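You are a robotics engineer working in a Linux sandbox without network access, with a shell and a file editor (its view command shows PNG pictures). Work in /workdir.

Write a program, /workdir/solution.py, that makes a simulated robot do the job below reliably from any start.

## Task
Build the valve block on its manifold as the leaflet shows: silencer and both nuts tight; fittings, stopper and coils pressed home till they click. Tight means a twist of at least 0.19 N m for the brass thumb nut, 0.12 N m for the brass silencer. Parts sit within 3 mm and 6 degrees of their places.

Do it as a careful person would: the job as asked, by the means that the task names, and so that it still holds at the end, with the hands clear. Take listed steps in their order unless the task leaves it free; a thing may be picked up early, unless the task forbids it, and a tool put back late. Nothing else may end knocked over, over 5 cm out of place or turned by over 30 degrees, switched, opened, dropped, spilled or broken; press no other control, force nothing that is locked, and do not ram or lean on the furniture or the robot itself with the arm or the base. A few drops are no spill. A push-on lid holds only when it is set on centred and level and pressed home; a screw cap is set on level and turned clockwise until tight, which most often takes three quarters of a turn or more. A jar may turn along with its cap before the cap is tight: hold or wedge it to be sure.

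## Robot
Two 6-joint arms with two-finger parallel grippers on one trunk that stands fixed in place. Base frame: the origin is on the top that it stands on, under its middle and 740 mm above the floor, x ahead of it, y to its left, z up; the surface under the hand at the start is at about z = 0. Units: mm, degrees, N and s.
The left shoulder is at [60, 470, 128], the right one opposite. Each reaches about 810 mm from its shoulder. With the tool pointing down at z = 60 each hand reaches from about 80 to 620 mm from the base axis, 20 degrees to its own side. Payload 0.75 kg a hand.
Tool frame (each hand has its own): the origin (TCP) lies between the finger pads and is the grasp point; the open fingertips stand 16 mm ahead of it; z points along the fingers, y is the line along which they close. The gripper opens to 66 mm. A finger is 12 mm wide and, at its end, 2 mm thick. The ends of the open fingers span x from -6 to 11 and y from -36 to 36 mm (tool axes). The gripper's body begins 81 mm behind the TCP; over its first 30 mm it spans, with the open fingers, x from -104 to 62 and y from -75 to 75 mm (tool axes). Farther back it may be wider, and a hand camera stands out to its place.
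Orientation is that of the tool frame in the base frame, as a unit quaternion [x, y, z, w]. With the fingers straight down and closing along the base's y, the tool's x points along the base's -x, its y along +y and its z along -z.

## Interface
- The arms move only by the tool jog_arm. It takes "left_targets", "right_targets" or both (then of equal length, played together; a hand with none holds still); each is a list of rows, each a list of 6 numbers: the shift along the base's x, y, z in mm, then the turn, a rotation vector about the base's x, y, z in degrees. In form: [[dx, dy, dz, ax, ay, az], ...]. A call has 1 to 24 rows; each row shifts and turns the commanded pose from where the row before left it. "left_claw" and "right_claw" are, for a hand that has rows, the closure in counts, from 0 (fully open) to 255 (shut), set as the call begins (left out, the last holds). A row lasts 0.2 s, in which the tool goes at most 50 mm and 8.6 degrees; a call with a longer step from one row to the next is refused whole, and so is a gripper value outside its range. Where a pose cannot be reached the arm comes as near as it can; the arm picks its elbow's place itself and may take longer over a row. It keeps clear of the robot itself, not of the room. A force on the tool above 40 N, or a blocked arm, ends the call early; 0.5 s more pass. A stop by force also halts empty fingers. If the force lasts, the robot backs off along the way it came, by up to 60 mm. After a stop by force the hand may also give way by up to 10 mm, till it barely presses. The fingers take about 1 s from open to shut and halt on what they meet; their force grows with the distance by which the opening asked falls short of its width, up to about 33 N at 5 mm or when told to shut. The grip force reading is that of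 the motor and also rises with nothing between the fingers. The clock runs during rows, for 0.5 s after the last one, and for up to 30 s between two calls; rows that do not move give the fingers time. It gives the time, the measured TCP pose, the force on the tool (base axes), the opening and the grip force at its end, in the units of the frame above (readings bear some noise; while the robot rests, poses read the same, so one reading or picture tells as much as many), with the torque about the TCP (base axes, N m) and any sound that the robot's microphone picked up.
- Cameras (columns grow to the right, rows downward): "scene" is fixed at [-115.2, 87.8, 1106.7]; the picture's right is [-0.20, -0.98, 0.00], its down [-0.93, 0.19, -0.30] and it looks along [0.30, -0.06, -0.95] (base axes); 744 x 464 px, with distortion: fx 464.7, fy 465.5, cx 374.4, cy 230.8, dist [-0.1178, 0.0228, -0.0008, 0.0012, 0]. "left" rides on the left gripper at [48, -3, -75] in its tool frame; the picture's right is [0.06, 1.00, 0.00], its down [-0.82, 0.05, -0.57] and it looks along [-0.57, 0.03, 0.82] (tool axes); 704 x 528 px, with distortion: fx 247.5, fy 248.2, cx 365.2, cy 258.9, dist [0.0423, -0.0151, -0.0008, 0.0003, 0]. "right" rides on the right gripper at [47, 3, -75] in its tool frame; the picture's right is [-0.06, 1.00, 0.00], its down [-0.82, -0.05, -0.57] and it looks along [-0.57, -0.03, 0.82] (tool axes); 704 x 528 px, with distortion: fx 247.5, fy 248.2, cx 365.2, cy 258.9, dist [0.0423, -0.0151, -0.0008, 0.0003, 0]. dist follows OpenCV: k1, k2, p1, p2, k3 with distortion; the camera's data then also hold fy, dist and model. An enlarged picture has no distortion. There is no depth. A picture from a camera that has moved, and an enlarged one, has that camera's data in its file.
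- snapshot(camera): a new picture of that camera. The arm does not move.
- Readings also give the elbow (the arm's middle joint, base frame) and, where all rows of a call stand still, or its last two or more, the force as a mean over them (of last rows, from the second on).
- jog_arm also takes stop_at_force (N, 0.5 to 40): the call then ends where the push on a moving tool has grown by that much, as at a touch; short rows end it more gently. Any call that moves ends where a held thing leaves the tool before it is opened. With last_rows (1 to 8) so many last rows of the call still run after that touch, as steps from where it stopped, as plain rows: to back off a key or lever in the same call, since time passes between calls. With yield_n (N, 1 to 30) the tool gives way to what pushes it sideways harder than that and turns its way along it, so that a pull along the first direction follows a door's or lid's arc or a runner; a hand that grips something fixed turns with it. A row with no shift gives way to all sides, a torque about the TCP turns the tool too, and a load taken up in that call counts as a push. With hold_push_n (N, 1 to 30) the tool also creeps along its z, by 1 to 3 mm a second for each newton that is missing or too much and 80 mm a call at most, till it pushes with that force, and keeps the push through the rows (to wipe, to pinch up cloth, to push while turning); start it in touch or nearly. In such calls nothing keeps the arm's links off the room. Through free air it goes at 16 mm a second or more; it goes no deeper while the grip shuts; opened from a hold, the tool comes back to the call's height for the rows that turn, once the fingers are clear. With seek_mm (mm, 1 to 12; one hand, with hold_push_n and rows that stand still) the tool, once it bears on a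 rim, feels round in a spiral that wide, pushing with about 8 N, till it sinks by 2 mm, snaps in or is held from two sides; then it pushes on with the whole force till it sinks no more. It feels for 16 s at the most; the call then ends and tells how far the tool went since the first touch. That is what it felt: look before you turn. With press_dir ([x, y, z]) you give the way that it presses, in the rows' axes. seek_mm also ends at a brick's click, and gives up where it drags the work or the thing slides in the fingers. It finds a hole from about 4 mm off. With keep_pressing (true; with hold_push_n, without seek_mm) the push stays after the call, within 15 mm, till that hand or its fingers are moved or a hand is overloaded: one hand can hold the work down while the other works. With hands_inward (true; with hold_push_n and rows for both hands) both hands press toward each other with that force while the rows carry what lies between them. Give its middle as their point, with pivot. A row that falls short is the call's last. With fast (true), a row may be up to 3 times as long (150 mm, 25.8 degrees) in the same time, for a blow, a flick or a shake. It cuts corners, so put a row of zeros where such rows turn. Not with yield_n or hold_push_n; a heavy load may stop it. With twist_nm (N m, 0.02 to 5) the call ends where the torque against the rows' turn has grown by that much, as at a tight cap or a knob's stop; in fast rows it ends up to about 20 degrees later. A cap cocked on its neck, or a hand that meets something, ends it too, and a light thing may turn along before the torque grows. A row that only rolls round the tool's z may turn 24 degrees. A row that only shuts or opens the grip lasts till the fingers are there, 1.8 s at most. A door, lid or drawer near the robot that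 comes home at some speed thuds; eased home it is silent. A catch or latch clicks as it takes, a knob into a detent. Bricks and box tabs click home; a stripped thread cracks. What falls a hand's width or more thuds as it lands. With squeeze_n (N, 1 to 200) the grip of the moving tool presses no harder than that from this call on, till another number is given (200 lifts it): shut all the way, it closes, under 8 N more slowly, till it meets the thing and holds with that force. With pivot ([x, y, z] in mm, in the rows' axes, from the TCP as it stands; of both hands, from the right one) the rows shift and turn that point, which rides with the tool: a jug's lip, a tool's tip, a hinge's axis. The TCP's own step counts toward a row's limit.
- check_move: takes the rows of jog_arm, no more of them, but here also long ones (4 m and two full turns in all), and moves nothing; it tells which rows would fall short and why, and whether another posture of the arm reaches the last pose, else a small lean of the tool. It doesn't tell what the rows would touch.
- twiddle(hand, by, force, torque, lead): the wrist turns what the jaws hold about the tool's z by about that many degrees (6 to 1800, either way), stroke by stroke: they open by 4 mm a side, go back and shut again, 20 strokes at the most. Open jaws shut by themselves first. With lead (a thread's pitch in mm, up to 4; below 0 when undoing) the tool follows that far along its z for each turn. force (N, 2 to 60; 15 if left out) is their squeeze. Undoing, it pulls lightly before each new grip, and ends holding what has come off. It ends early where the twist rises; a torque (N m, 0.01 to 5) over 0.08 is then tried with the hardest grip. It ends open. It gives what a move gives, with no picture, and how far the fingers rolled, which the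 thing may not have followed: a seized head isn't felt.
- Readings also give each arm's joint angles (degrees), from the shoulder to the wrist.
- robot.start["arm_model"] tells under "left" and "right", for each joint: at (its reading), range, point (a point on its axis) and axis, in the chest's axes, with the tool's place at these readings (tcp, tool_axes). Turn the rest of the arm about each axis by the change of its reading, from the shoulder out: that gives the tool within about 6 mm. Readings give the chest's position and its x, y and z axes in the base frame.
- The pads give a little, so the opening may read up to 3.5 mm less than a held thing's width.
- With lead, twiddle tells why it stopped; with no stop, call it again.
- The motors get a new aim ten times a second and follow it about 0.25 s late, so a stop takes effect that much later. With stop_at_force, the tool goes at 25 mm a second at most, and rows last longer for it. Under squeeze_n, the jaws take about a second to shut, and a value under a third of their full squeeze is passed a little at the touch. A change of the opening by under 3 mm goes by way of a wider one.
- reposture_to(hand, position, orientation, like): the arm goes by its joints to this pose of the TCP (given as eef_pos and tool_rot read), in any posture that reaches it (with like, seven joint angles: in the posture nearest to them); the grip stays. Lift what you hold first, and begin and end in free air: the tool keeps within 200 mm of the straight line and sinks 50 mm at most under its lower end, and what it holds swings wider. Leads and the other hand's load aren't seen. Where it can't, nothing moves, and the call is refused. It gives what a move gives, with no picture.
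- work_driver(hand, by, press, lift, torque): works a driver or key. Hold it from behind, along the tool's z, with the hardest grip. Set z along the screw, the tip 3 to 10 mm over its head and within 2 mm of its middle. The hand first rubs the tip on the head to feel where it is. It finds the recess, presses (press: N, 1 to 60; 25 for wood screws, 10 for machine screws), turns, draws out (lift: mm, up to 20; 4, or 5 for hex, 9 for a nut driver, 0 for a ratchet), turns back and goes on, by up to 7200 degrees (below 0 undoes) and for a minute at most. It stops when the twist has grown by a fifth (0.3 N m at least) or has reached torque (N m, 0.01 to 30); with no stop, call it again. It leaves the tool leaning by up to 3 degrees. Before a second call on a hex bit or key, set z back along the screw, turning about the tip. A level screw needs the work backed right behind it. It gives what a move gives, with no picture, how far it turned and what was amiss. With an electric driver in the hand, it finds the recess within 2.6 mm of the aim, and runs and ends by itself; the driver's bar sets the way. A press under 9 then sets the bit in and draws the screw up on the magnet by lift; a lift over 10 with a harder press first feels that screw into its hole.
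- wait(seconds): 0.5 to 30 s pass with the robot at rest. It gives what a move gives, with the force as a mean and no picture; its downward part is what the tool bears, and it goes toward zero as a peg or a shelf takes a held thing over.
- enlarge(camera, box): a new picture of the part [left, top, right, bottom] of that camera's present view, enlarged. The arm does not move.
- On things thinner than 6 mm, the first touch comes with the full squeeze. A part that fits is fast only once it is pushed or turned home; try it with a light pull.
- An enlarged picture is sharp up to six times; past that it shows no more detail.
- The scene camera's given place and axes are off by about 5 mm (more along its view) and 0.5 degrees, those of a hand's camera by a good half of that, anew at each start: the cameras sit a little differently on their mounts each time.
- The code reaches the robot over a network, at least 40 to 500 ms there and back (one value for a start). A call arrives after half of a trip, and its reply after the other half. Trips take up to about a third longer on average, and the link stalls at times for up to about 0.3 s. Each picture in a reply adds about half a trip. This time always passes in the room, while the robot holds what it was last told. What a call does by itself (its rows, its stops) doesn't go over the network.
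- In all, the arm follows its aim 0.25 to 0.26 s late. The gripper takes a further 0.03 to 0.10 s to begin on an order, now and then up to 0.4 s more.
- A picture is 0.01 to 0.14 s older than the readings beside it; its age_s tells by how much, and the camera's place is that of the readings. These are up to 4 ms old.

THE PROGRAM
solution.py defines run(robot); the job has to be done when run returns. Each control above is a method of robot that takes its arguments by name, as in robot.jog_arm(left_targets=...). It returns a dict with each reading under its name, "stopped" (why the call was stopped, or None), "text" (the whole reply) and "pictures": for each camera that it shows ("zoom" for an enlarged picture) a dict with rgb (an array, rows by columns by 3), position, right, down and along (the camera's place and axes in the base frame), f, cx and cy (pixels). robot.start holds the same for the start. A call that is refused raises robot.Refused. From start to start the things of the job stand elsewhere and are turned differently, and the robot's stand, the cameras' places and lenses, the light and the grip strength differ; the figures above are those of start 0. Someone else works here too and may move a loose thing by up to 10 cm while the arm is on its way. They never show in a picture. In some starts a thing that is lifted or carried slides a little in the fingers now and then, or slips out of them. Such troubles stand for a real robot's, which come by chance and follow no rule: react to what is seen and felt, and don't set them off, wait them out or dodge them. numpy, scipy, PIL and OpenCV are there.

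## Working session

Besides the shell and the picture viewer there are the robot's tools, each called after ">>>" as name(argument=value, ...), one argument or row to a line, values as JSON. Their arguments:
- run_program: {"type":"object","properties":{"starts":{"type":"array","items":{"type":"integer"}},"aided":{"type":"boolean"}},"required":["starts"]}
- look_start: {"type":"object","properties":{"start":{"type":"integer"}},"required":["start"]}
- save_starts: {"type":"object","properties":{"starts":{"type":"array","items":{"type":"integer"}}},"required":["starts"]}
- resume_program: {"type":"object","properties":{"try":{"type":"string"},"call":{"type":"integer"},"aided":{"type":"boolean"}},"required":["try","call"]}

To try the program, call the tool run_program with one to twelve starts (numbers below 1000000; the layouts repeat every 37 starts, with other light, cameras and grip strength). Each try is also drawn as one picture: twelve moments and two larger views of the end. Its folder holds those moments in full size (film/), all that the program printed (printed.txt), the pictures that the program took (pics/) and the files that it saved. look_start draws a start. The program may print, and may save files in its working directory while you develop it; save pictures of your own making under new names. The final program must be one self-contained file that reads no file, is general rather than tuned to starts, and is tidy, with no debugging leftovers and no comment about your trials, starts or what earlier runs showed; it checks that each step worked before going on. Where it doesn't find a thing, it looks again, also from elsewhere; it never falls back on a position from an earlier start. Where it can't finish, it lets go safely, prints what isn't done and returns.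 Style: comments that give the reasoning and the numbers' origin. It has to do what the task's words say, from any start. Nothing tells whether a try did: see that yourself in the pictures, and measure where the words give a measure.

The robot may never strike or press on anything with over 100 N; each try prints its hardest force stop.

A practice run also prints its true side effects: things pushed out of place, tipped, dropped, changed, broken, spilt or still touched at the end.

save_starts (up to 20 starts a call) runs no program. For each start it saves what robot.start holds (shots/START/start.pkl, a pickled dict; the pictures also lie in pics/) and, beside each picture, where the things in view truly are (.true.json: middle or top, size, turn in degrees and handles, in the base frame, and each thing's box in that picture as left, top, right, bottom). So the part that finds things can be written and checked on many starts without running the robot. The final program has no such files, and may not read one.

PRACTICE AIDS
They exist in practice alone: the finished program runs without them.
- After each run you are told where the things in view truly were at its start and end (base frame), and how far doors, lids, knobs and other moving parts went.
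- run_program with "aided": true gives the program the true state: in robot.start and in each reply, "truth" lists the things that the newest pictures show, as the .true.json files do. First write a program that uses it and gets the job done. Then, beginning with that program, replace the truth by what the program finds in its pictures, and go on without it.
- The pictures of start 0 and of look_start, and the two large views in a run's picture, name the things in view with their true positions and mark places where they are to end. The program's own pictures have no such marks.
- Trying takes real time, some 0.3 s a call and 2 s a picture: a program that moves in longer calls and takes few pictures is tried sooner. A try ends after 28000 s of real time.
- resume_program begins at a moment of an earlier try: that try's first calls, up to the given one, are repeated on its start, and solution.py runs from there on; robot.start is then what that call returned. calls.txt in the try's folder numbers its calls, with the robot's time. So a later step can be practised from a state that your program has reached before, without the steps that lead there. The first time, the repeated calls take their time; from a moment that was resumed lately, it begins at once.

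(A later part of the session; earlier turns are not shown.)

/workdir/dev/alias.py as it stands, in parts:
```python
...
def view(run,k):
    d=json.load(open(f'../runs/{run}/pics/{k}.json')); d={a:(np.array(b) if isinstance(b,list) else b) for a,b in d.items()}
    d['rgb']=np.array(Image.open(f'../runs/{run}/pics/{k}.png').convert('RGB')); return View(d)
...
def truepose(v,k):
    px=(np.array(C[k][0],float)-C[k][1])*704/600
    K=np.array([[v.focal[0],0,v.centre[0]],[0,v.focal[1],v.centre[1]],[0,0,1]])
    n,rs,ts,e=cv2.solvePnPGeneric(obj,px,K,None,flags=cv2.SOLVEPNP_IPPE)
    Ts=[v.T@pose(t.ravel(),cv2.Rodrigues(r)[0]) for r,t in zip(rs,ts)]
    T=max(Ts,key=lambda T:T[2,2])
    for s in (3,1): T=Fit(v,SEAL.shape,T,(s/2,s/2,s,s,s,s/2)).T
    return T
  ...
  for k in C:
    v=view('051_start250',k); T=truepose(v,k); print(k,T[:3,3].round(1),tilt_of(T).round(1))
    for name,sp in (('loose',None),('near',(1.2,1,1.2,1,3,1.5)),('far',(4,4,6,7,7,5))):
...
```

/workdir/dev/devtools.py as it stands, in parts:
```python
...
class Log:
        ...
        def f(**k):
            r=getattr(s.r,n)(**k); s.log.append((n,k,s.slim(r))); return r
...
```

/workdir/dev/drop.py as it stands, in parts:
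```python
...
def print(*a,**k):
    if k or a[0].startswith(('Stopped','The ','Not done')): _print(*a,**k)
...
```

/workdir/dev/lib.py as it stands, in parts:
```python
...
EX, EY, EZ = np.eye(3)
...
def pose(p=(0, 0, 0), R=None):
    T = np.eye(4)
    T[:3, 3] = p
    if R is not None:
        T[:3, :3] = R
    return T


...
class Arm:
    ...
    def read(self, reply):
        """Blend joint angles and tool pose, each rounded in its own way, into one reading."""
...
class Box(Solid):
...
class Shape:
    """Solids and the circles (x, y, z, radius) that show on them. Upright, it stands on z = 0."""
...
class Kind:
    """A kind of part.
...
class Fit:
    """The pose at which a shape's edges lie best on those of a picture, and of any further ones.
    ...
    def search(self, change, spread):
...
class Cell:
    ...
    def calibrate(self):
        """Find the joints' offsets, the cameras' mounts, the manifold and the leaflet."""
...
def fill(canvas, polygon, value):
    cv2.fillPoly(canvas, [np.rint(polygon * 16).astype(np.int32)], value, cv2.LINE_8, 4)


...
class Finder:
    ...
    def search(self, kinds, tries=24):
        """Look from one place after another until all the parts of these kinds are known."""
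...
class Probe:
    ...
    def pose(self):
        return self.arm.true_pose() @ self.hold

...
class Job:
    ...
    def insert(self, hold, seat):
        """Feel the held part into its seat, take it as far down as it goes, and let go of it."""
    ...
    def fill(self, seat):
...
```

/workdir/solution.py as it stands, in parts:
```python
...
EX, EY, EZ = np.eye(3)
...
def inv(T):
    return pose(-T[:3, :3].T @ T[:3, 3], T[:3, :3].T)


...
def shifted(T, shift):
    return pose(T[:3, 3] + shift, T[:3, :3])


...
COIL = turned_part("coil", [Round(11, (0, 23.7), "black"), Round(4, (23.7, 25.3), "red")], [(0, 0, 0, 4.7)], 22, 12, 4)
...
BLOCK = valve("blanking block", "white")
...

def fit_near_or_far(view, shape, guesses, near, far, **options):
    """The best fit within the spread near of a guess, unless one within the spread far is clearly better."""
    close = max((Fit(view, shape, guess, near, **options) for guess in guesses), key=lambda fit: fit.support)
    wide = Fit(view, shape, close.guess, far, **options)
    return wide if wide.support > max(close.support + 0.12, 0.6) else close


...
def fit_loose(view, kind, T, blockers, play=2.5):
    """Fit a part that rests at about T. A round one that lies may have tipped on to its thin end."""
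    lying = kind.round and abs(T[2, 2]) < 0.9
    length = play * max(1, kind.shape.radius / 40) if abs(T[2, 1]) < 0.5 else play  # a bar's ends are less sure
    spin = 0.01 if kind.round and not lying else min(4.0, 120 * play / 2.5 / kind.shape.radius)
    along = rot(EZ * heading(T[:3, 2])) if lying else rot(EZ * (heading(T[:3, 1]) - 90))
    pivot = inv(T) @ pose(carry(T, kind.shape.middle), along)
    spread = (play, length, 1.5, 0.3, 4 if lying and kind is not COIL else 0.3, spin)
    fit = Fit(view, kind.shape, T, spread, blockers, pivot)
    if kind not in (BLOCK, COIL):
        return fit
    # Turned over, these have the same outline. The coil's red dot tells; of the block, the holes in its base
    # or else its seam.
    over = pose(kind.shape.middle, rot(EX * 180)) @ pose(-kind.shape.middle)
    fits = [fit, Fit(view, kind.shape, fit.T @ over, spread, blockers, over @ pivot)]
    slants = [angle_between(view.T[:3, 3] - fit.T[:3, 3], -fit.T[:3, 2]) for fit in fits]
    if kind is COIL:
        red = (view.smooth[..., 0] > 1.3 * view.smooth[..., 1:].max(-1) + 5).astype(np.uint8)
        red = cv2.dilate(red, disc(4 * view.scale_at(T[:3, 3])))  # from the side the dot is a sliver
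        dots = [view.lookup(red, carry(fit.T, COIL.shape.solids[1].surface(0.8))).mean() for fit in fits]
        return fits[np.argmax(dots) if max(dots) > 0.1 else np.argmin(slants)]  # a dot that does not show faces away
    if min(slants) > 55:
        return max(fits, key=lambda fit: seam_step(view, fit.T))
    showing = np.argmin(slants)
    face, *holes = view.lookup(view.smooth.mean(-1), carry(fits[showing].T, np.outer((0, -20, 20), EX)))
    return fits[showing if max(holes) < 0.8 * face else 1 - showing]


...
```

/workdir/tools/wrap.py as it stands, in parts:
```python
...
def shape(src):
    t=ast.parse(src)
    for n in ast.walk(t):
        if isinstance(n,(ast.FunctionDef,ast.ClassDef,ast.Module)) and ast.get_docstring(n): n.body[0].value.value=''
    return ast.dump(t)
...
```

```bash
cd /workdir/dev; sed -i 's/tilt_of(T).round(1)/round(tilt_of(T),1)/' alias.py; python3 alias.py
```

```text
488_zoom [339.1 271.7  17.2] 153.2
   loose 0>-0:0.06 -20>-17:0.21 -15>-17:0.21 -11>-17:0.22 -9>-17:0.19 -6>-14:0.24 6>6:0.04 9>18:0.12 11>18:0.13 15>18:0.12 20>18:0.13 0.03s
   near 0>0:0.04 -20>-17:0.25 -15>-17:0.26 -11>-14:0.18 -9>-13:0.16 -6>-6:0.05 6>6:0.05 9>9:0.04 11>12:0.12 15>18:0.13 20>18:0.13 0.03s
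   far 0>1:0.13 -20>-17:0.26 -15>-17:0.26 -11>-17:0.26 -9>-15:0.35 -6>-15:0.35 6>16:0.15 9>16:0.16 11>17:0.14 15>20:0.25 20>20:0.25 0.03s
495_zoom [284.4   4.9  82.9] 132.9
   loose 0>0:0.17 -20>-18:0.15 -15>-15:0.15 -11>-9:0.19 -9>-9:0.19 -6>-9:0.18 6>5:0.17 9>5:0.16 11>19:0.23 15>19:0.17 20>19:0.25 0.08s
   near 0>-0:0.19 -20>-18:0.18 -15>-15:0.12 -11>-9:0.19 -9>-9:0.19 -6>-9:0.20 6>5:0.17 9>8:0.16 11>12:0.16 15>19:0.24 20>19:0.31 0.07s
   far 0>1:0.22 -20>-19:0.34 -15>-15:0.15 -11>-10:0.20 -9>-10:0.20 -6>-8:0.19 6>5:0.18 9>19:0.33 11>19:0.32 15>19:0.32 20>19:0.32 0.09s
501_zoom [286.8   3.8  40.2] 136.2
   loose 0>-0:0.16 -20>-22:0.12 -15>-14:0.08 -11>-13:0.14 -9>-13:0.12 -6>-0:0.16 6>-0:0.18 9>3:0.15 11>20:0.22 15>21:0.20 20>21:0.22 0.08s
   near 0>-0:0.18 -20>-23:0.13 -15>-13:0.14 -11>-13:0.12 -9>-9:0.10 -6>-5:0.14 6>5:0.12 9>9:0.10 11>12:0.15 15>16:0.18 20>21:0.28 0.07s
   far 0>0:0.19 -20>-25:0.52 -15>-14:0.37 -11>-13:0.15 -9>-11:0.23 -6>-1:0.17 6>-1:0.14 9>21:0.25 11>21:0.29 15>21:0.37 20>21:0.31 0.08s
506_zoom [295.4   6.9  38.2] 149.5
   loose 0>-0:0.20 -20>-18:0.24 -15>-18:0.24 -11>-15:0.26 -9>-2:0.25 -6>-2:0.25 6>13:0.22 9>13:0.20 11>13:0.19 15>16:0.23 20>24:0.19 0.04s
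   near 0>-0:0.17 -20>-19:0.18 -15>-16:0.29 -11>-10:0.16 -9>-10:0.15 -6>-5:0.17 6>7:0.15 9>12:0.13 11>13:0.20 15>16:0.23 20>16:0.23 0.04s
   far 0>-1:0.19 -20>-19:0.32 -15>-19:0.33 -11>-19:0.24 -9>-6:0.32 -6>-3:0.19 6>14:0.21 9>14:0.25 11>14:0.23 15>14:0.26 20>24:0.25 0.05s
508_zoom [298.3   6.3  41.3] 153.1
   loose 0>-0:0.21 -20>-20:0.15 -15>-14:0.16 -11>-5:0.16 -9>-1:0.17 -6>0:0.20 6>0:0.19 9>-0:0.19 11>15:0.14 15>18:0.16 20>18:0.15 0.03s
   near 0>0:0.20 -20>-21:0.15 -15>-14:0.17 -11>-10:0.19 -9>-9:0.19 -6>-5:0.19 6>4:0.17 9>10:0.12 11>11:0.12 15>16:0.11 20>19:0.16 0.03s
   far 0>-2:0.48 -20>-20:0.20 -15>-8:0.16 -11>-4:0.22 -9>-2:0.42 -6>-2:0.40 6>1:0.42 9>19:0.42 11>12:0.32 15>12:0.37 20>13:0.35 0.03s
```

```bash
cd /workdir/dev; sed -i 's/^obj=.*/obj=np.array([(27.9,10.9,8),(27.9,-10.9,8),(-27.9,-10.9,8),(-27.9,10.9,8)],float)*(1,1,1)/' alias.py
python3 - <<'E'
s=open('alias.py').read()
s=s.replace("    n,rs,ts,e=cv2.solvePnPGeneric(obj,px,K,None,flags=cv2.SOLVEPNP_IPPE)\n    Ts=[v.T@pose(t.ravel(),cv2.Rodrigues(r)[0]) for r,t in zip(rs,ts)]\n",
"    Ts=[]\n    for o in (obj,obj*(1,-1,1)):\n        n,rs,ts,e=cv2.solvePnPGeneric(o-(0,0,8),px,K,None,flags=cv2.SOLVEPNP_IPPE)\n        Ts+=[v.T@pose(t.ravel(),cv2.Rodrigues(r)[0])@pose((0,0,-8)) for r,t in zip(rs,ts)]\n")
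open('alias.py','w').write(s)
E
python3 alias.py
```

```text
488_zoom [336.3 264.5   0.7] 1.0
   loose 0>-0:1.00 -20>-20:0.43 -15>-14:0.31 -11>-11:0.51 -9>-9:0.50 -6>-5:0.37 6>-0:1.00 9>11:0.54 11>11:0.57 15>18:0.40 20>20:0.47 0.04s
   near 0>0:1.00 -20>-20:0.43 -15>-14:0.31 -11>-11:0.51 -9>-9:0.50 -6>-5:0.45 6>6:0.46 9>11:0.55 11>11:0.57 15>18:0.41 20>20:0.47 0.03s
   far 0>0:1.00 -20>-20:0.43 -15>-11:0.53 -11>-11:0.51 -9>-8:0.55 -6>-0:1.00 6>-0:1.00 9>11:0.55 11>11:0.57 15>18:0.40 20>20:0.46 0.03s
495_zoom [294.9   5.2  69.7] 0.8
   loose 0>0:0.91 -20>-20:0.37 -15>-11:0.45 -11>-11:0.44 -9>-9:0.43 -6>-6:0.33 6>6:0.41 9>9:0.60 11>11:0.61 15>18:0.46 20>20:0.65 0.10s
   near 0>-0:0.91 -20>-20:0.38 -15>-14:0.27 -11>-11:0.44 -9>-9:0.44 -6>-6:0.33 6>6:0.44 9>9:0.60 11>11:0.61 15>15:0.45 20>20:0.66 0.09s
   far 0>-0:0.91 -20>-20:0.36 -15>-11:0.44 -11>-11:0.44 -9>-9:0.43 -6>-0:0.90 6>6:0.43 9>9:0.61 11>11:0.62 15>18:0.48 20>20:0.66 0.10s
501_zoom [297.6   6.7  27. ] 0.2
   loose 0>0:0.84 -20>-20:0.43 -15>-12:0.36 -11>-11:0.43 -9>-9:0.49 -6>-5:0.43 6>6:0.41 9>9:0.50 11>11:0.61 15>15:0.43 20>20:0.62 0.10s
   near 0>0:0.83 -20>-20:0.42 -15>-14:0.35 -11>-11:0.44 -9>-9:0.50 -6>-5:0.47 6>6:0.42 9>9:0.49 11>11:0.60 15>15:0.43 20>20:0.62 0.09s
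   far 0>-0:0.83 -20>-20:0.44 -15>-12:0.38 -11>-11:0.45 -9>-9:0.50 -6>-0:0.83 6>5:0.46 9>9:0.50 11>11:0.59 15>15:0.44 20>20:0.62 0.11s
506_zoom [297.8   5.7  26.8] 0.8
   loose 0>-0:0.92 -20>-20:0.48 -15>-15:0.42 -11>-11:0.50 -9>-9:0.54 -6>-5:0.45 6>-0:0.91 9>11:0.59 11>11:0.58 15>17:0.44 20>20:0.60 0.08s
   near 0>-0:0.92 -20>-20:0.49 -15>-15:0.45 -11>-11:0.50 -9>-9:0.55 -6>-6:0.48 6>6:0.42 9>11:0.59 11>11:0.55 15>17:0.45 20>20:0.62 0.06s
   far 0>-0:0.91 -20>-20:0.49 -15>-15:0.46 -11>-11:0.57 -9>-9:0.55 -6>-0:0.91 6>-0:0.91 9>11:0.55 11>11:0.54 15>17:0.51 20>20:0.60 0.08s
508_zoom [297.4   7.7  26.4] 0.5
   loose 0>0:0.97 -20>-20:0.52 -15>-16:0.49 -11>-11:0.56 -9>-9:0.59 -6>-5:0.52 6>6:0.51 9>11:0.58 11>11:0.58 15>16:0.46 20>20:0.51 0.08s
   near 0>0:0.97 -20>-20:0.53 -15>-16:0.44 -11>-11:0.57 -9>-9:0.59 -6>-5:0.52 6>6:0.50 9>9:0.58 11>11:0.58 15>15:0.41 20>20:0.51 0.07s
   far 0>0:0.97 -20>-20:0.50 -15>-17:0.48 -11>-11:0.57 -9>-9:0.59 -6>-0:0.97 6>0:0.96 9>11:0.58 11>11:0.58 15>16:0.46 20>20:0.51 0.09s
```

```bash
cd /workdir; grep -n "class Shape" -A26 src/c_shapes.py; cat dev/part14.py; cat dev/full.py; cat tools/build.py; cat dev/sum.sh; cat dev/nf.sh
```

```text
101:class Shape:
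102-    """Solids and the circles (x, y, z, radius) that show on them. Upright, it stands on z = 0."""
103-
104-    def __init__(self, solids, circles=(), spacing=4.0):
105-        self.solids, self.circles = solids, circles
106-        self.corners = np.vstack([s.corners for s in solids])
107-        self.middle = (self.corners.min(0) + self.corners.max(0)) / 2
108-        self.radius = np.linalg.norm(self.corners - self.middle, axis=1).max()
109-        self.height = self.corners[:, 2].max()
110-        self.skin = np.vstack([s.surface(spacing) for s in solids])
111-        self.colours = sorted({s.colour for s in solids} - {None})
112-
113-    def bottom(self, T):
114-        return carry(T, self.corners)[:, 2].min()
115-
116-    def top(self):
117-        """The height of the face over its origin."""
118-        return max(solid.high[2] for solid in self.solids if solid.distance(EZ * solid.middle[2]) < 0)
119-
120-    def resting(self, R):
121-        """The pose, turned by R, that rests on z = 0 with its middle over the origin."""
122-        return pose((*-(R @ self.middle)[:2], -(self.corners @ R[2]).min()), R)
123-
124-    def edges(self, eye, spacing):
125-        """Points and directions of the edges that an eye sees, all in the shape's own frame."""
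126-        found = [edge for solid in self.solids for edge in solid.edges(eye, spacing)]
127-        found += [ring_edge(r, z, spacing * 0.7, x, y) for x, y, z, r in self.circles]
exec(open('/workdir/dev/full.py').read())
def _work(self):
    self.cell.calibrate()
    self.finder.search(list(self.finder.stock), 14)
    for seat in self.seats:
        if seat.name in ('seal 1','seal 2','green valve'): self.fill(seat)
Job.work=_work
import traceback
_run=run;_init=Job.__init__;JOBS=[]
def _keep(self,robot): _init(self,robot);JOBS.append(self)
Job.__init__=_keep
_fill=Job.fill
def _fill2(self,seat):
    dump_cal(self.cell);dump_cal(self.cell,'state_%d.pkl'%(len(self.cell.robot.log)-1));self.cell.robot.save();_fill(self,seat)
Job.fill=_fill2
_print=print
def print(*a,**k):
    if k or a[0].startswith(('Stopped','The ','Not done')): _print(*a,**k)
def run(robot):
    robot=Log(robot)
    try: _run(robot)
    except Exception: traceback.print_exc(file=NOTES);NOTES.flush();_print('CRASH')
    finally:
        robot.save()
        if JOBS and JOBS[0].cell.manifold: dump_cal(JOBS[0].cell)
import glob,sys,re
src=''.join(open(f).read() for f in sorted(glob.glob('/workdir/src/*.py')))
open('/workdir/dev/lib.py','w').write(src)
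if len(sys.argv)>1 and sys.argv[1]=='final':
    out=''.join(l for l in src.splitlines(True) if not l.rstrip().endswith('# note') and not re.match(r'\s*(self\.)?(cell\.)?note\(',l))
    sys.path.insert(0,'/workdir/tools');import wrap;out=wrap.wrap(out);compile(out,'s','exec');open('/workdir/solution.py','w').write(out)
elif len(sys.argv)>1: open('/workdir/solution.py','w').write(src+'\n\n'+open('/workdir/dev/devtools.py').read()+'\n\n'+open(sys.argv[1]).read())
#!/bin/bash
# sum.sh run: the moves and troubles
grep -h " == \|TROUBLE\|Traceback\|Error" /workdir/runs/$1/notes.txt | sed 's/ cpu[0-9]*//; s/\.00//g' | cut -c1-${2:-150}
#!/bin/bash
f () 
{ 
    awk -v a=$2 -v b=$3 '{c=substr($1,2)+0} c>=a&&c<=b' ../runs/$1/notes.txt | grep -v " try \|blob" | sed 's/ t[0-9]* cpu[0-9]*//; s/  */ /g' | cut -c1-170;
    echo
}
f "$@"
```

```bash
cd /workdir; cp -r src bak/src_051; python3 - <<'E'
import sys; sys.path.insert(0,'/workdir/tools'); from sub import sub
sub('c_shapes','''    """Solids and the circles (x, y, z, radius) that show on them. Upright, it stands on z = 0."""

    def __init__(self, solids, circles=(), spacing=4.0):
        self.solids, self.circles = solids, circles
''','''    """Solids and the circles (x, y, z, radius) that show on them. Upright, it stands on z = 0.

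    echoes are shifts along its x after which over half of its edges still lie on edges, as with a row of holes.
    """

    def __init__(self, solids, circles=(), spacing=4.0, echoes=()):
        self.solids, self.circles, self.echoes = solids, circles, echoes
''')
sub('c_shapes','''SEAL = Kind("seal", Shape([Box((-27.9, 27.9), (-10.9, 10.9), (0, 8), "orange")], [(x, 0, 8, 3.1) for x in (-20, -9, 0, 9, 20)]),
''','''# A pin fits any of a seal's five holes, so the seal would also go down one or two holes off its place.
SEAL = Kind("seal", Shape([Box((-27.9, 27.9), (-10.9, 10.9), (0, 8), "orange")], [(x, 0, 8, 3.1) for x in (-20, -9, 0, 9, 20)],
                          echoes=(-20, -10, 10, 20)),
''')
sub('d_vision','''    """The best fit within the spread near of a guess, unless one within the spread far is clearly better."""
    close = max((Fit(view, shape, guess, near, **options) for guess in guesses), key=lambda fit: fit.support)
    wide = Fit(view, shape, close.guess, far, **options)
''','''    """The best fit within the spread near of a guess, unless one within the spread far of it or of an echo is clearly better."""
    close = max((Fit(view, shape, guess, near, **options) for guess in guesses), key=lambda fit: fit.support)
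    starts = [close.guess @ pose(EX * shift) for shift in (0, *shape.echoes)]
    wide = max((Fit(view, shape, start, far, **options) for start in starts), key=lambda fit: fit.support)
''')
E
cat > dev/part9.py <<'E'
exec(open('/workdir/dev/full.py').read())
def _work(self):
    self.cell.calibrate()
    self.finder.search(list(self.finder.stock), 14)
    for seat in self.seats[:9]: self.fill(seat)
Job.work=_work
E
python3 tools/build.py dev/part9.py
```

```text
(no output)
```

>>> run_program(
  starts=[250],
  aided=true,
)

```text
start 250: the program ran to its end; ended at 629 s after 485 calls; force stops 0; side effects: none; picture: runs/052_start250/film.png
truly, at the start (base frame, mm): orange seal plate middle [504.0, 299.0, 4.0], turned 169.0 degrees; orange seal plate middle [137.0, 54.0, 4.0], turned 49.0 degrees; orange seal plate middle [332.0, 202.0, 4.0], turned 155.0 degrees; orange seal plate middle [73.0, 280.0, 4.0], turned -22.0 degrees; blue valve middle [239.0, 249.0, 23.0], turned -102.0 degrees; green valve middle [279.0, 332.0, 23.0], turned 81.0 degrees; yellow valve middle [116.0, 144.0, 23.0], turned -21.0 degrees; white blanking block middle [433.0, -32.0, 14.0], turned 106.0 degrees; clamping strap middle [417.0, 288.0, 5.0], turned -90.0 degrees; black coil middle [141.0, -264.0, 13.0], turned 9.0 degrees; black coil middle [402.0, -114.0, 13.0], turned 91.0 degrees; black coil middle [342.0, -267.0, 13.0], turned -174.0 degrees; brass thumb nut middle [419.0, 93.0, 9.0], turned 16.0 degrees; brass thumb nut middle [295.0, -351.0, 9.0], turned -119.0 degrees; blue air fitting middle [290.0, -417.0, 16.0], turned -169.0 degrees; blue air fitting middle [386.0, -160.0, 16.0], turned -46.0 degrees
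truly, at the end (base frame, mm): orange seal plate middle [311.0, -32.0, 30.0], turned 90.0 degrees; orange seal plate middle [311.0, 51.0, 30.0], turned 90.0 degrees; orange seal plate middle [311.0, 9.0, 30.0], turned -90.0 degrees; orange seal plate middle [311.0, 93.0, 30.0], turned 90.0 degrees; blue valve middle [239.0, 249.0, 23.0], turned -102.0 degrees; green valve middle [279.0, 332.0, 23.0], turned 81.0 degrees; yellow valve middle [116.0, 144.0, 23.0], turned -21.0 degrees; white blanking block middle [433.0, -32.0, 14.0], turned 106.0 degrees; clamping strap middle [417.0, 288.0, 5.0], turned -90.0 degrees; black coil middle [141.0, -264.0, 13.0], turned 9.0 degrees; black coil middle [402.0, -114.0, 13.0], turned 91.0 degrees; black coil middle [342.0, -267.0, 13.0], turned -174.0 degrees; brass thumb nut middle [419.0, 93.0, 9.0], turned 16.0 degrees; brass thumb nut middle [295.0, -351.0, 9.0], turned -119.0 degrees; blue air fitting middle [263.0, 51.0, 32.0], turned -109.0 degrees; blue air fitting middle [263.0, 93.0, 32.0], turned -16.0 degrees
Not done: blue valve, green valve, yellow valve, blanking block, strap, left nut, right nut, coil 1, coil 2, coil 3.
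```

```bash
cd /workdir; cp bak/final_051.py solution.py; cd dev; ./sum.sh 052_start250 | tail -12; ./nf.sh 052_start250 405 490 | cut -c1-150
```

```text
c84 t113 == silencer silencer @(334.1 -165.2 0.0 h-0 t0) right lean 20 w 23.60 cost 28.80 home
c256 t341 == fitting 1 fitting @(390.8 -156.4 -0.6 h-0 t0) right lean 10 w 15 cost 10.80 home
c281 t376 == fitting 2 fitting @(296.4 -415.7 -0.6 h0 t0) right lean 0 w 15 cost 2.15 home
c311 t419 == fitting 3 fitting @(244.2 -396.7 -0.5 h-0 t0) right lean 0 w 15 cost 1.80 home
c334 t448 == stopper stopper @(200.1 -47.4 -0.9 h0 t0) right lean 0 w 15 cost 5.09 home
c378 t477 == seal 1 seal @(71.7 280.1 -1.0 h68 t0) left lean 5 w 22 cost 13.42 home
c404 t514 == seal 2 seal @(146.4 47.2 -0.2 h139 t0) left lean 0 w 22 cost 2.24 home
c408 t518 TROUBLE the seal does not lie as it seemed to
c413 t522 == seal 2 seal @(138.3 54.4 -0.7 h139 t0) left lean 0 w 22 cost 2.27 home
c438 t552 == seal 3 seal @(333.1 203.8 -0.8 h65 t0) left lean 0 w 22 cost 2.92 home
c462 t589 == seal 4 seal @(504.7 302.3 -0.3 h80 t0) left lean 15 w 56 cost 29.45 home
c408 pinpoint seal 0.54 0.70 @(146.7 47.2 -0.7 h139 t0) [-0.22 -0.17 -0.52 0.01 0.01 0.21]
c408 TROUBLE the seal does not lie as it seemed to
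c413 == seal 2 seal @(138.3 54.4 -0.7 h139 t0) left lean 0.00 w 22 cost 2.27 home
c417 pinpoint seal 0.99 0.95 @(138.4 54.5 -0.5 h139 t0) [ 0.01 -0.13 0.18 -0.01 0.04 0. ]
c420 gripped seal [2.49 1.12 0.49] 20.80 33.20
c425 in hand seal 0.99 331 [-0.42 -0.26 -0.33 -0.22 0.19 0.57] 20.80
c425 sight 0.70 81 [ 0.7 -0.76 0.82 -0.21 0.09 0.07]
c429 centred [-0.44 -1.28 19.8 -0.39 0.08 -0.11]
c431 felt True [-0.56 1.12 8.49 0.67 0.64 -0.02] tool [0.54 1.12 0.02] 0 [-0.8 0.3 12.1]
c432 sunk [-0.42 0.8 0.6 0.02 -0.09 -0.21]
c433 in hand seal 0.97 298 [-0.01 0.05 -0. 0.07 0.06 -0.02] 20.80
c433 before release [-0.92 1.19 0.62 0.01 0.04 -0.24]
c433 pressed True [-0.92 1.19 0.62 0.01 0.04 -0.24] 
c438 sight 0.73 122 [ 0.01 0.09 0.8 -0.1 0.48 -0.08]
c438 height seal 2 0.96 325 0.01 [-0.32 0.21 -0.39 -0.19 -0.57 -0.06]
c438 == seal 3 seal @(333.1 203.8 -0.8 h65 t0) left lean 0.00 w 22 cost 2.92 home
c441 pinpoint seal 0.97 0.95 @(331.5 203.3 0.3 h65 t0) [-1.09 1.22 1.06 -0.01 -0.01 -0.04]
c444 gripped seal [ 0.99 -0.68 0.96] 20.80 33.10
c447 in hand seal 0.99 340 [ 0.51 -0.37 -0.33 -0.36 0.43 0.54] 20.80
c447 sight 0.76 75 [-0.18 0.02 1.01 0.16 0.09 -0.02]
c450 centred [ 0.48 -0.69 18.7 0.04 -0.35 -0.02]
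c453 felt True [-0.03 0.25 10.1 0.44 0.09 -0.05] tool [0.03 0.26 0. ] 1 [-0.3 0.6 15.6] [-0. 0.3 10.1]
c454 sunk [ 0.15 -0.02 3. 0.03 -0.05 -0.18]
c455 in hand seal 0.94 309 [ 0.03 0.03 -0.06 0.01 0.04 -0.06] 20.80
c455 before release [-0.32 0.39 2.97 0.1 0.04 -0.15]
c455 pressed True [-0.32 0.39 2.97 0.1 0.04 -0.15] 
c460 sight 0.78 120 [-0.15 -0.16 0.64 -0.08 0.46 -0.08]
c460 height seal 3 0.95 308 0.01 [-0.4 -0.22 -0.47 0.2 -0.57 -0.06]
c462 == seal 4 seal @(504.7 302.3 -0.3 h80 t0) left lean 15.00 w 56 cost 29.45 home
c465 pinpoint seal 1.00 0.97 @(504.0 301.2 1.0 h80 t0) [-1.24 0.46 1.3 -0.12 -0.02 0.05]
c468 gripped seal [ 1.04 0.94 -0.04] 54.90 32.80
c471 in hand seal 0.99 358 [-1.02 -0.35 0.08 0.15 0.98 -0.14] 54.90
c471 sight 0.70 178 [-0.59 -0.68 0.36 0.18 -0.3 0.14]
c474 centred [ 0.41 -0.36 20.43 0.05 -0.27 0.02]
c476 felt True [-0.45 0.63 10.7 0.64 -0.03 0.09] tool [ 0.61 -0.45 -0.17] 0 [ 0. 0.6 13.4]
c477 sunk [-0.28 0.79 0.33 0.13 -0.26 0.11]
c478 in hand seal 0.85 290 [ 0.28 -0.03 -0.07 0.07 -1.31 0.11] 54.90
c478 before release [-0.46 0.49 0.48 -1.15 -0.12 -0.06]
c478 pressed True [-0.46 0.49 0.48 -1.15 -0.12 -0.06] 
c483 sight 0.85 110 [-0.7 -0.79 0.48 0.39 -0.23 0.13]
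c483 height seal 4 0.96 339 0.01 [-0.3 0.6 -0.04 -0.56 -0.07 0.18]
```

```bash
cd /workdir; python3 - <<'E'
import sys; sys.path.insert(0,'/workdir/tools'); from sub import sub
sub('d_vision','''def fit_near_or_far(view, shape, guesses, near, far, **options):
    """The best fit within the spread near of a guess, unless one within the spread far of it or of an echo is clearly better."""
    close = max((Fit(view, shape, guess, near, **options) for guess in guesses), key=lambda fit: fit.support)
    starts = [close.guess @ pose(EX * shift) for shift in (0, *shape.echoes)]
    wide = max((Fit(view, shape, start, far, **options) for start in starts), key=lambda fit: fit.support)
''','''def fit_or_echo(view, shape, guess, spread, **options):
    """The fit near a guess, unless one near an echo of it is clearly better."""
    fits = [Fit(view, shape, guess @ pose(EX * shift), spread, **options) for shift in (0, *shape.echoes)]
    return max(fits, key=lambda fit: fit.support + 0.08 * (fit is fits[0]))


def fit_near_or_far(view, shape, guesses, near, far, **options):
    """The best fit within the spread near of a guess, unless one within the spread far is clearly better."""
    close = max((Fit(view, shape, guess, near, **options) for guess in guesses), key=lambda fit: fit.support)
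    wide = fit_or_echo(view, shape, close.guess, far, **options)
''')
sub('f_find','''    fit = Fit(view, kind.shape, T, spread, blockers, pivot)
    if kind not in (BLOCK, COIL):''','''    fit = fit_or_echo(view, kind.shape, T, spread, blockers=blockers, pivot=pivot)
    if kind not in (BLOCK, COIL):''')
E
python3 tools/build.py final; cd dev; cat > alias2.py <<'E'
from alias import *
for k in C:
    v=view('051_start250',k); T=truepose(v,k); print(k)
    for name in ('loose','hand','seat'):
        out=[];t=time.process_time()
        for dx in (0,-20,-11,-9,-6,6,9,11,20):
            G=T@pose((dx,0.5,0))
            if name=='loose': f=fit_loose(v,SEAL,G,[])
            elif name=='hand': f=fit_near_or_far(v,SEAL.shape,[G],(1.2,1,1.2,1,3,1.5),(4,1,4,1.5,10,2))
            else: f=fit_near_or_far(v,SEAL.shape,[shifted(G,EZ*h) for h in (0,4,8,12,16)],(0.8,0.8,2,1.5,1.5,1),(4,4,6,7,7,5),pivot=np.eye(4),grow=-.5)
            out.append('%d>%.0f:%.2f'%(dx,(inv(T)@f.T)[0,3],f.support))
        print('  ',name,*out,'%.2fs'%((time.process_time()-t)/9))
E
timeout 100 python3 alias2.py; cd ..; diff solution.py bak/final_051.py
```

```text
488_zoom
   loose 0>0:1.00 -20>0:1.00 -11>-0:1.00 -9>-0:1.00 -6>-0:1.00 6>-0:1.00 9>-0:1.00 11>-0:1.00 20>0:1.00 0.16s
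   hand 0>0:1.00 -20>0:1.00 -11>0:1.00 -9>0:1.00 -6>-0:1.00 6>-0:1.00 9>0:1.00 11>0:1.00 20>0:1.00 0.18s
   seat 0>-0:1.00 -20>-0:1.00 -11>0:1.00 -9>-0:1.00 -6>0:1.00 6>-0:1.00 9>-0:1.00 11>-0:1.00 20>0:1.00 0.50s
495_zoom
   loose 0>-0:0.91 -20>-0:0.91 -11>0:0.91 -9>0:0.91 -6>-0:0.90 6>-0:0.90 9>0:0.91 11>0:0.91 20>-0:0.91 0.47s
   hand 0>0:0.91 -20>-0:0.91 -11>0:0.91 -9>-0:0.91 -6>-0:0.90 6>-0:0.90 9>0:0.91 11>-0:0.91 20>-0:0.91 0.56s
   seat 0>0:0.91 -20>-0:0.91 -11>0:0.91 -9>-0:0.91 -6>0:0.91 6>-0:0.90 9>-0:0.90 11>-0:0.90 20>-0:0.91 0.84s
501_zoom
   loose 0>0:0.83 -20>0:0.83 -11>0:0.84 -9>0:0.84 -6>-0:0.84 6>-0:0.83 9>0:0.84 11>0:0.84 20>0:0.83 0.47s
   hand 0>-0:0.83 -20>0:0.83 -11>-0:0.83 -9>-0:0.84 -6>-0:0.83 6>-0:0.83 9>-0:0.83 11>-0:0.84 20>0:0.83 0.58s
   seat 0>0:0.84 -20>-0:0.84 -11>-0:0.84 -9>0:0.84 -6>-0:0.83 6>-0:0.84 9>-0:0.84 11>-0:0.84 20>-0:0.84 0.99s
506_zoom
   loose 0>-0:0.92 -20>-0:0.92 -11>-0:0.92 -9>-0:0.92 -6>-0:0.92 6>-0:0.91 9>-0:0.92 11>-0:0.92 20>-0:0.92 0.40s
   hand 0>-0:0.92 -20>-0:0.92 -11>-0:0.92 -9>-0:0.92 -6>-0:0.91 6>-0:0.91 9>-0:0.92 11>-0:0.92 20>-0:0.92 0.51s
   seat 0>-0:0.92 -20>-0:0.91 -11>-0:0.91 -9>-0:0.91 -6>0:0.92 6>0:0.92 9>-0:0.91 11>-0:0.92 20>-0:0.91 0.95s
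508_zoom
   loose 0>0:0.97 -20>0:0.97 -11>0:0.97 -9>-0:0.97 -6>0:0.97 6>0:0.96 9>0:0.97 11>-0:0.97 20>0:0.97 0.46s
   hand 0>0:0.97 -20>0:0.97 -11>0:0.97 -9>0:0.97 -6>-0:0.97 6>0:0.96 9>0:0.97 11>0:0.97 20>0:0.97 0.53s
   seat 0>0:0.97 -20>0:0.96 -11>0:0.97 -9>0:0.96 -6>-0:0.97 6>0:0.96 9>0:0.97 11>0:0.96 20>0:0.96 0.96s
520c520
<     """Solids and the circles (x, y, z, radius) that show on them. Upright, it stands on z = 0.
---
>     """Solids and the circles (x, y, z, radius) that show on them. Upright, it stands on z = 0."""
522,526c522,523
<     echoes are shifts along its x after which over half of its edges still lie on edges, as with a row of holes.
<     """
< 
<     def __init__(self, solids, circles=(), spacing=4.0, echoes=()):
<         self.solids, self.circles, self.echoes = solids, circles, echoes
---
>     def __init__(self, solids, circles=(), spacing=4.0):
>         self.solids, self.circles = solids, circles
629d625
< # A pin fits any of a seal's five holes, so the seal would also go down one or two holes off its place.
631,632c627
<                           [(x, 0, 8, 3.1) for x in (-20, -9, 0, 9, 20)],
<                           echoes=(-20, -10, 10, 20)),
---
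>                           [(x, 0, 8, 3.1) for x in (-20, -9, 0, 9, 20)]),
856,861d850
< def fit_or_echo(view, shape, guess, spread, **options):
<     """The fit near a guess, unless one near an echo of it is clearly better."""
<     fits = [Fit(view, shape, guess @ pose(EX * shift), spread, **options) for shift in (0, *shape.echoes)]
<     return max(fits, key=lambda fit: fit.support + 0.08 * (fit is fits[0]))
< 
< 
865c854
<     wide = fit_or_echo(view, shape, close.guess, far, **options)
---
>     wide = Fit(view, shape, close.guess, far, **options)
1431c1420
<     fit = fit_or_echo(view, kind.shape, T, spread, blockers=blockers, pivot=pivot)
---
>     fit = Fit(view, kind.shape, T, spread, blockers, pivot)
```

```bash
cd /workdir; cp solution.py bak/final_053.py; cp -r src bak/src_053
```

```text
(no output)
```

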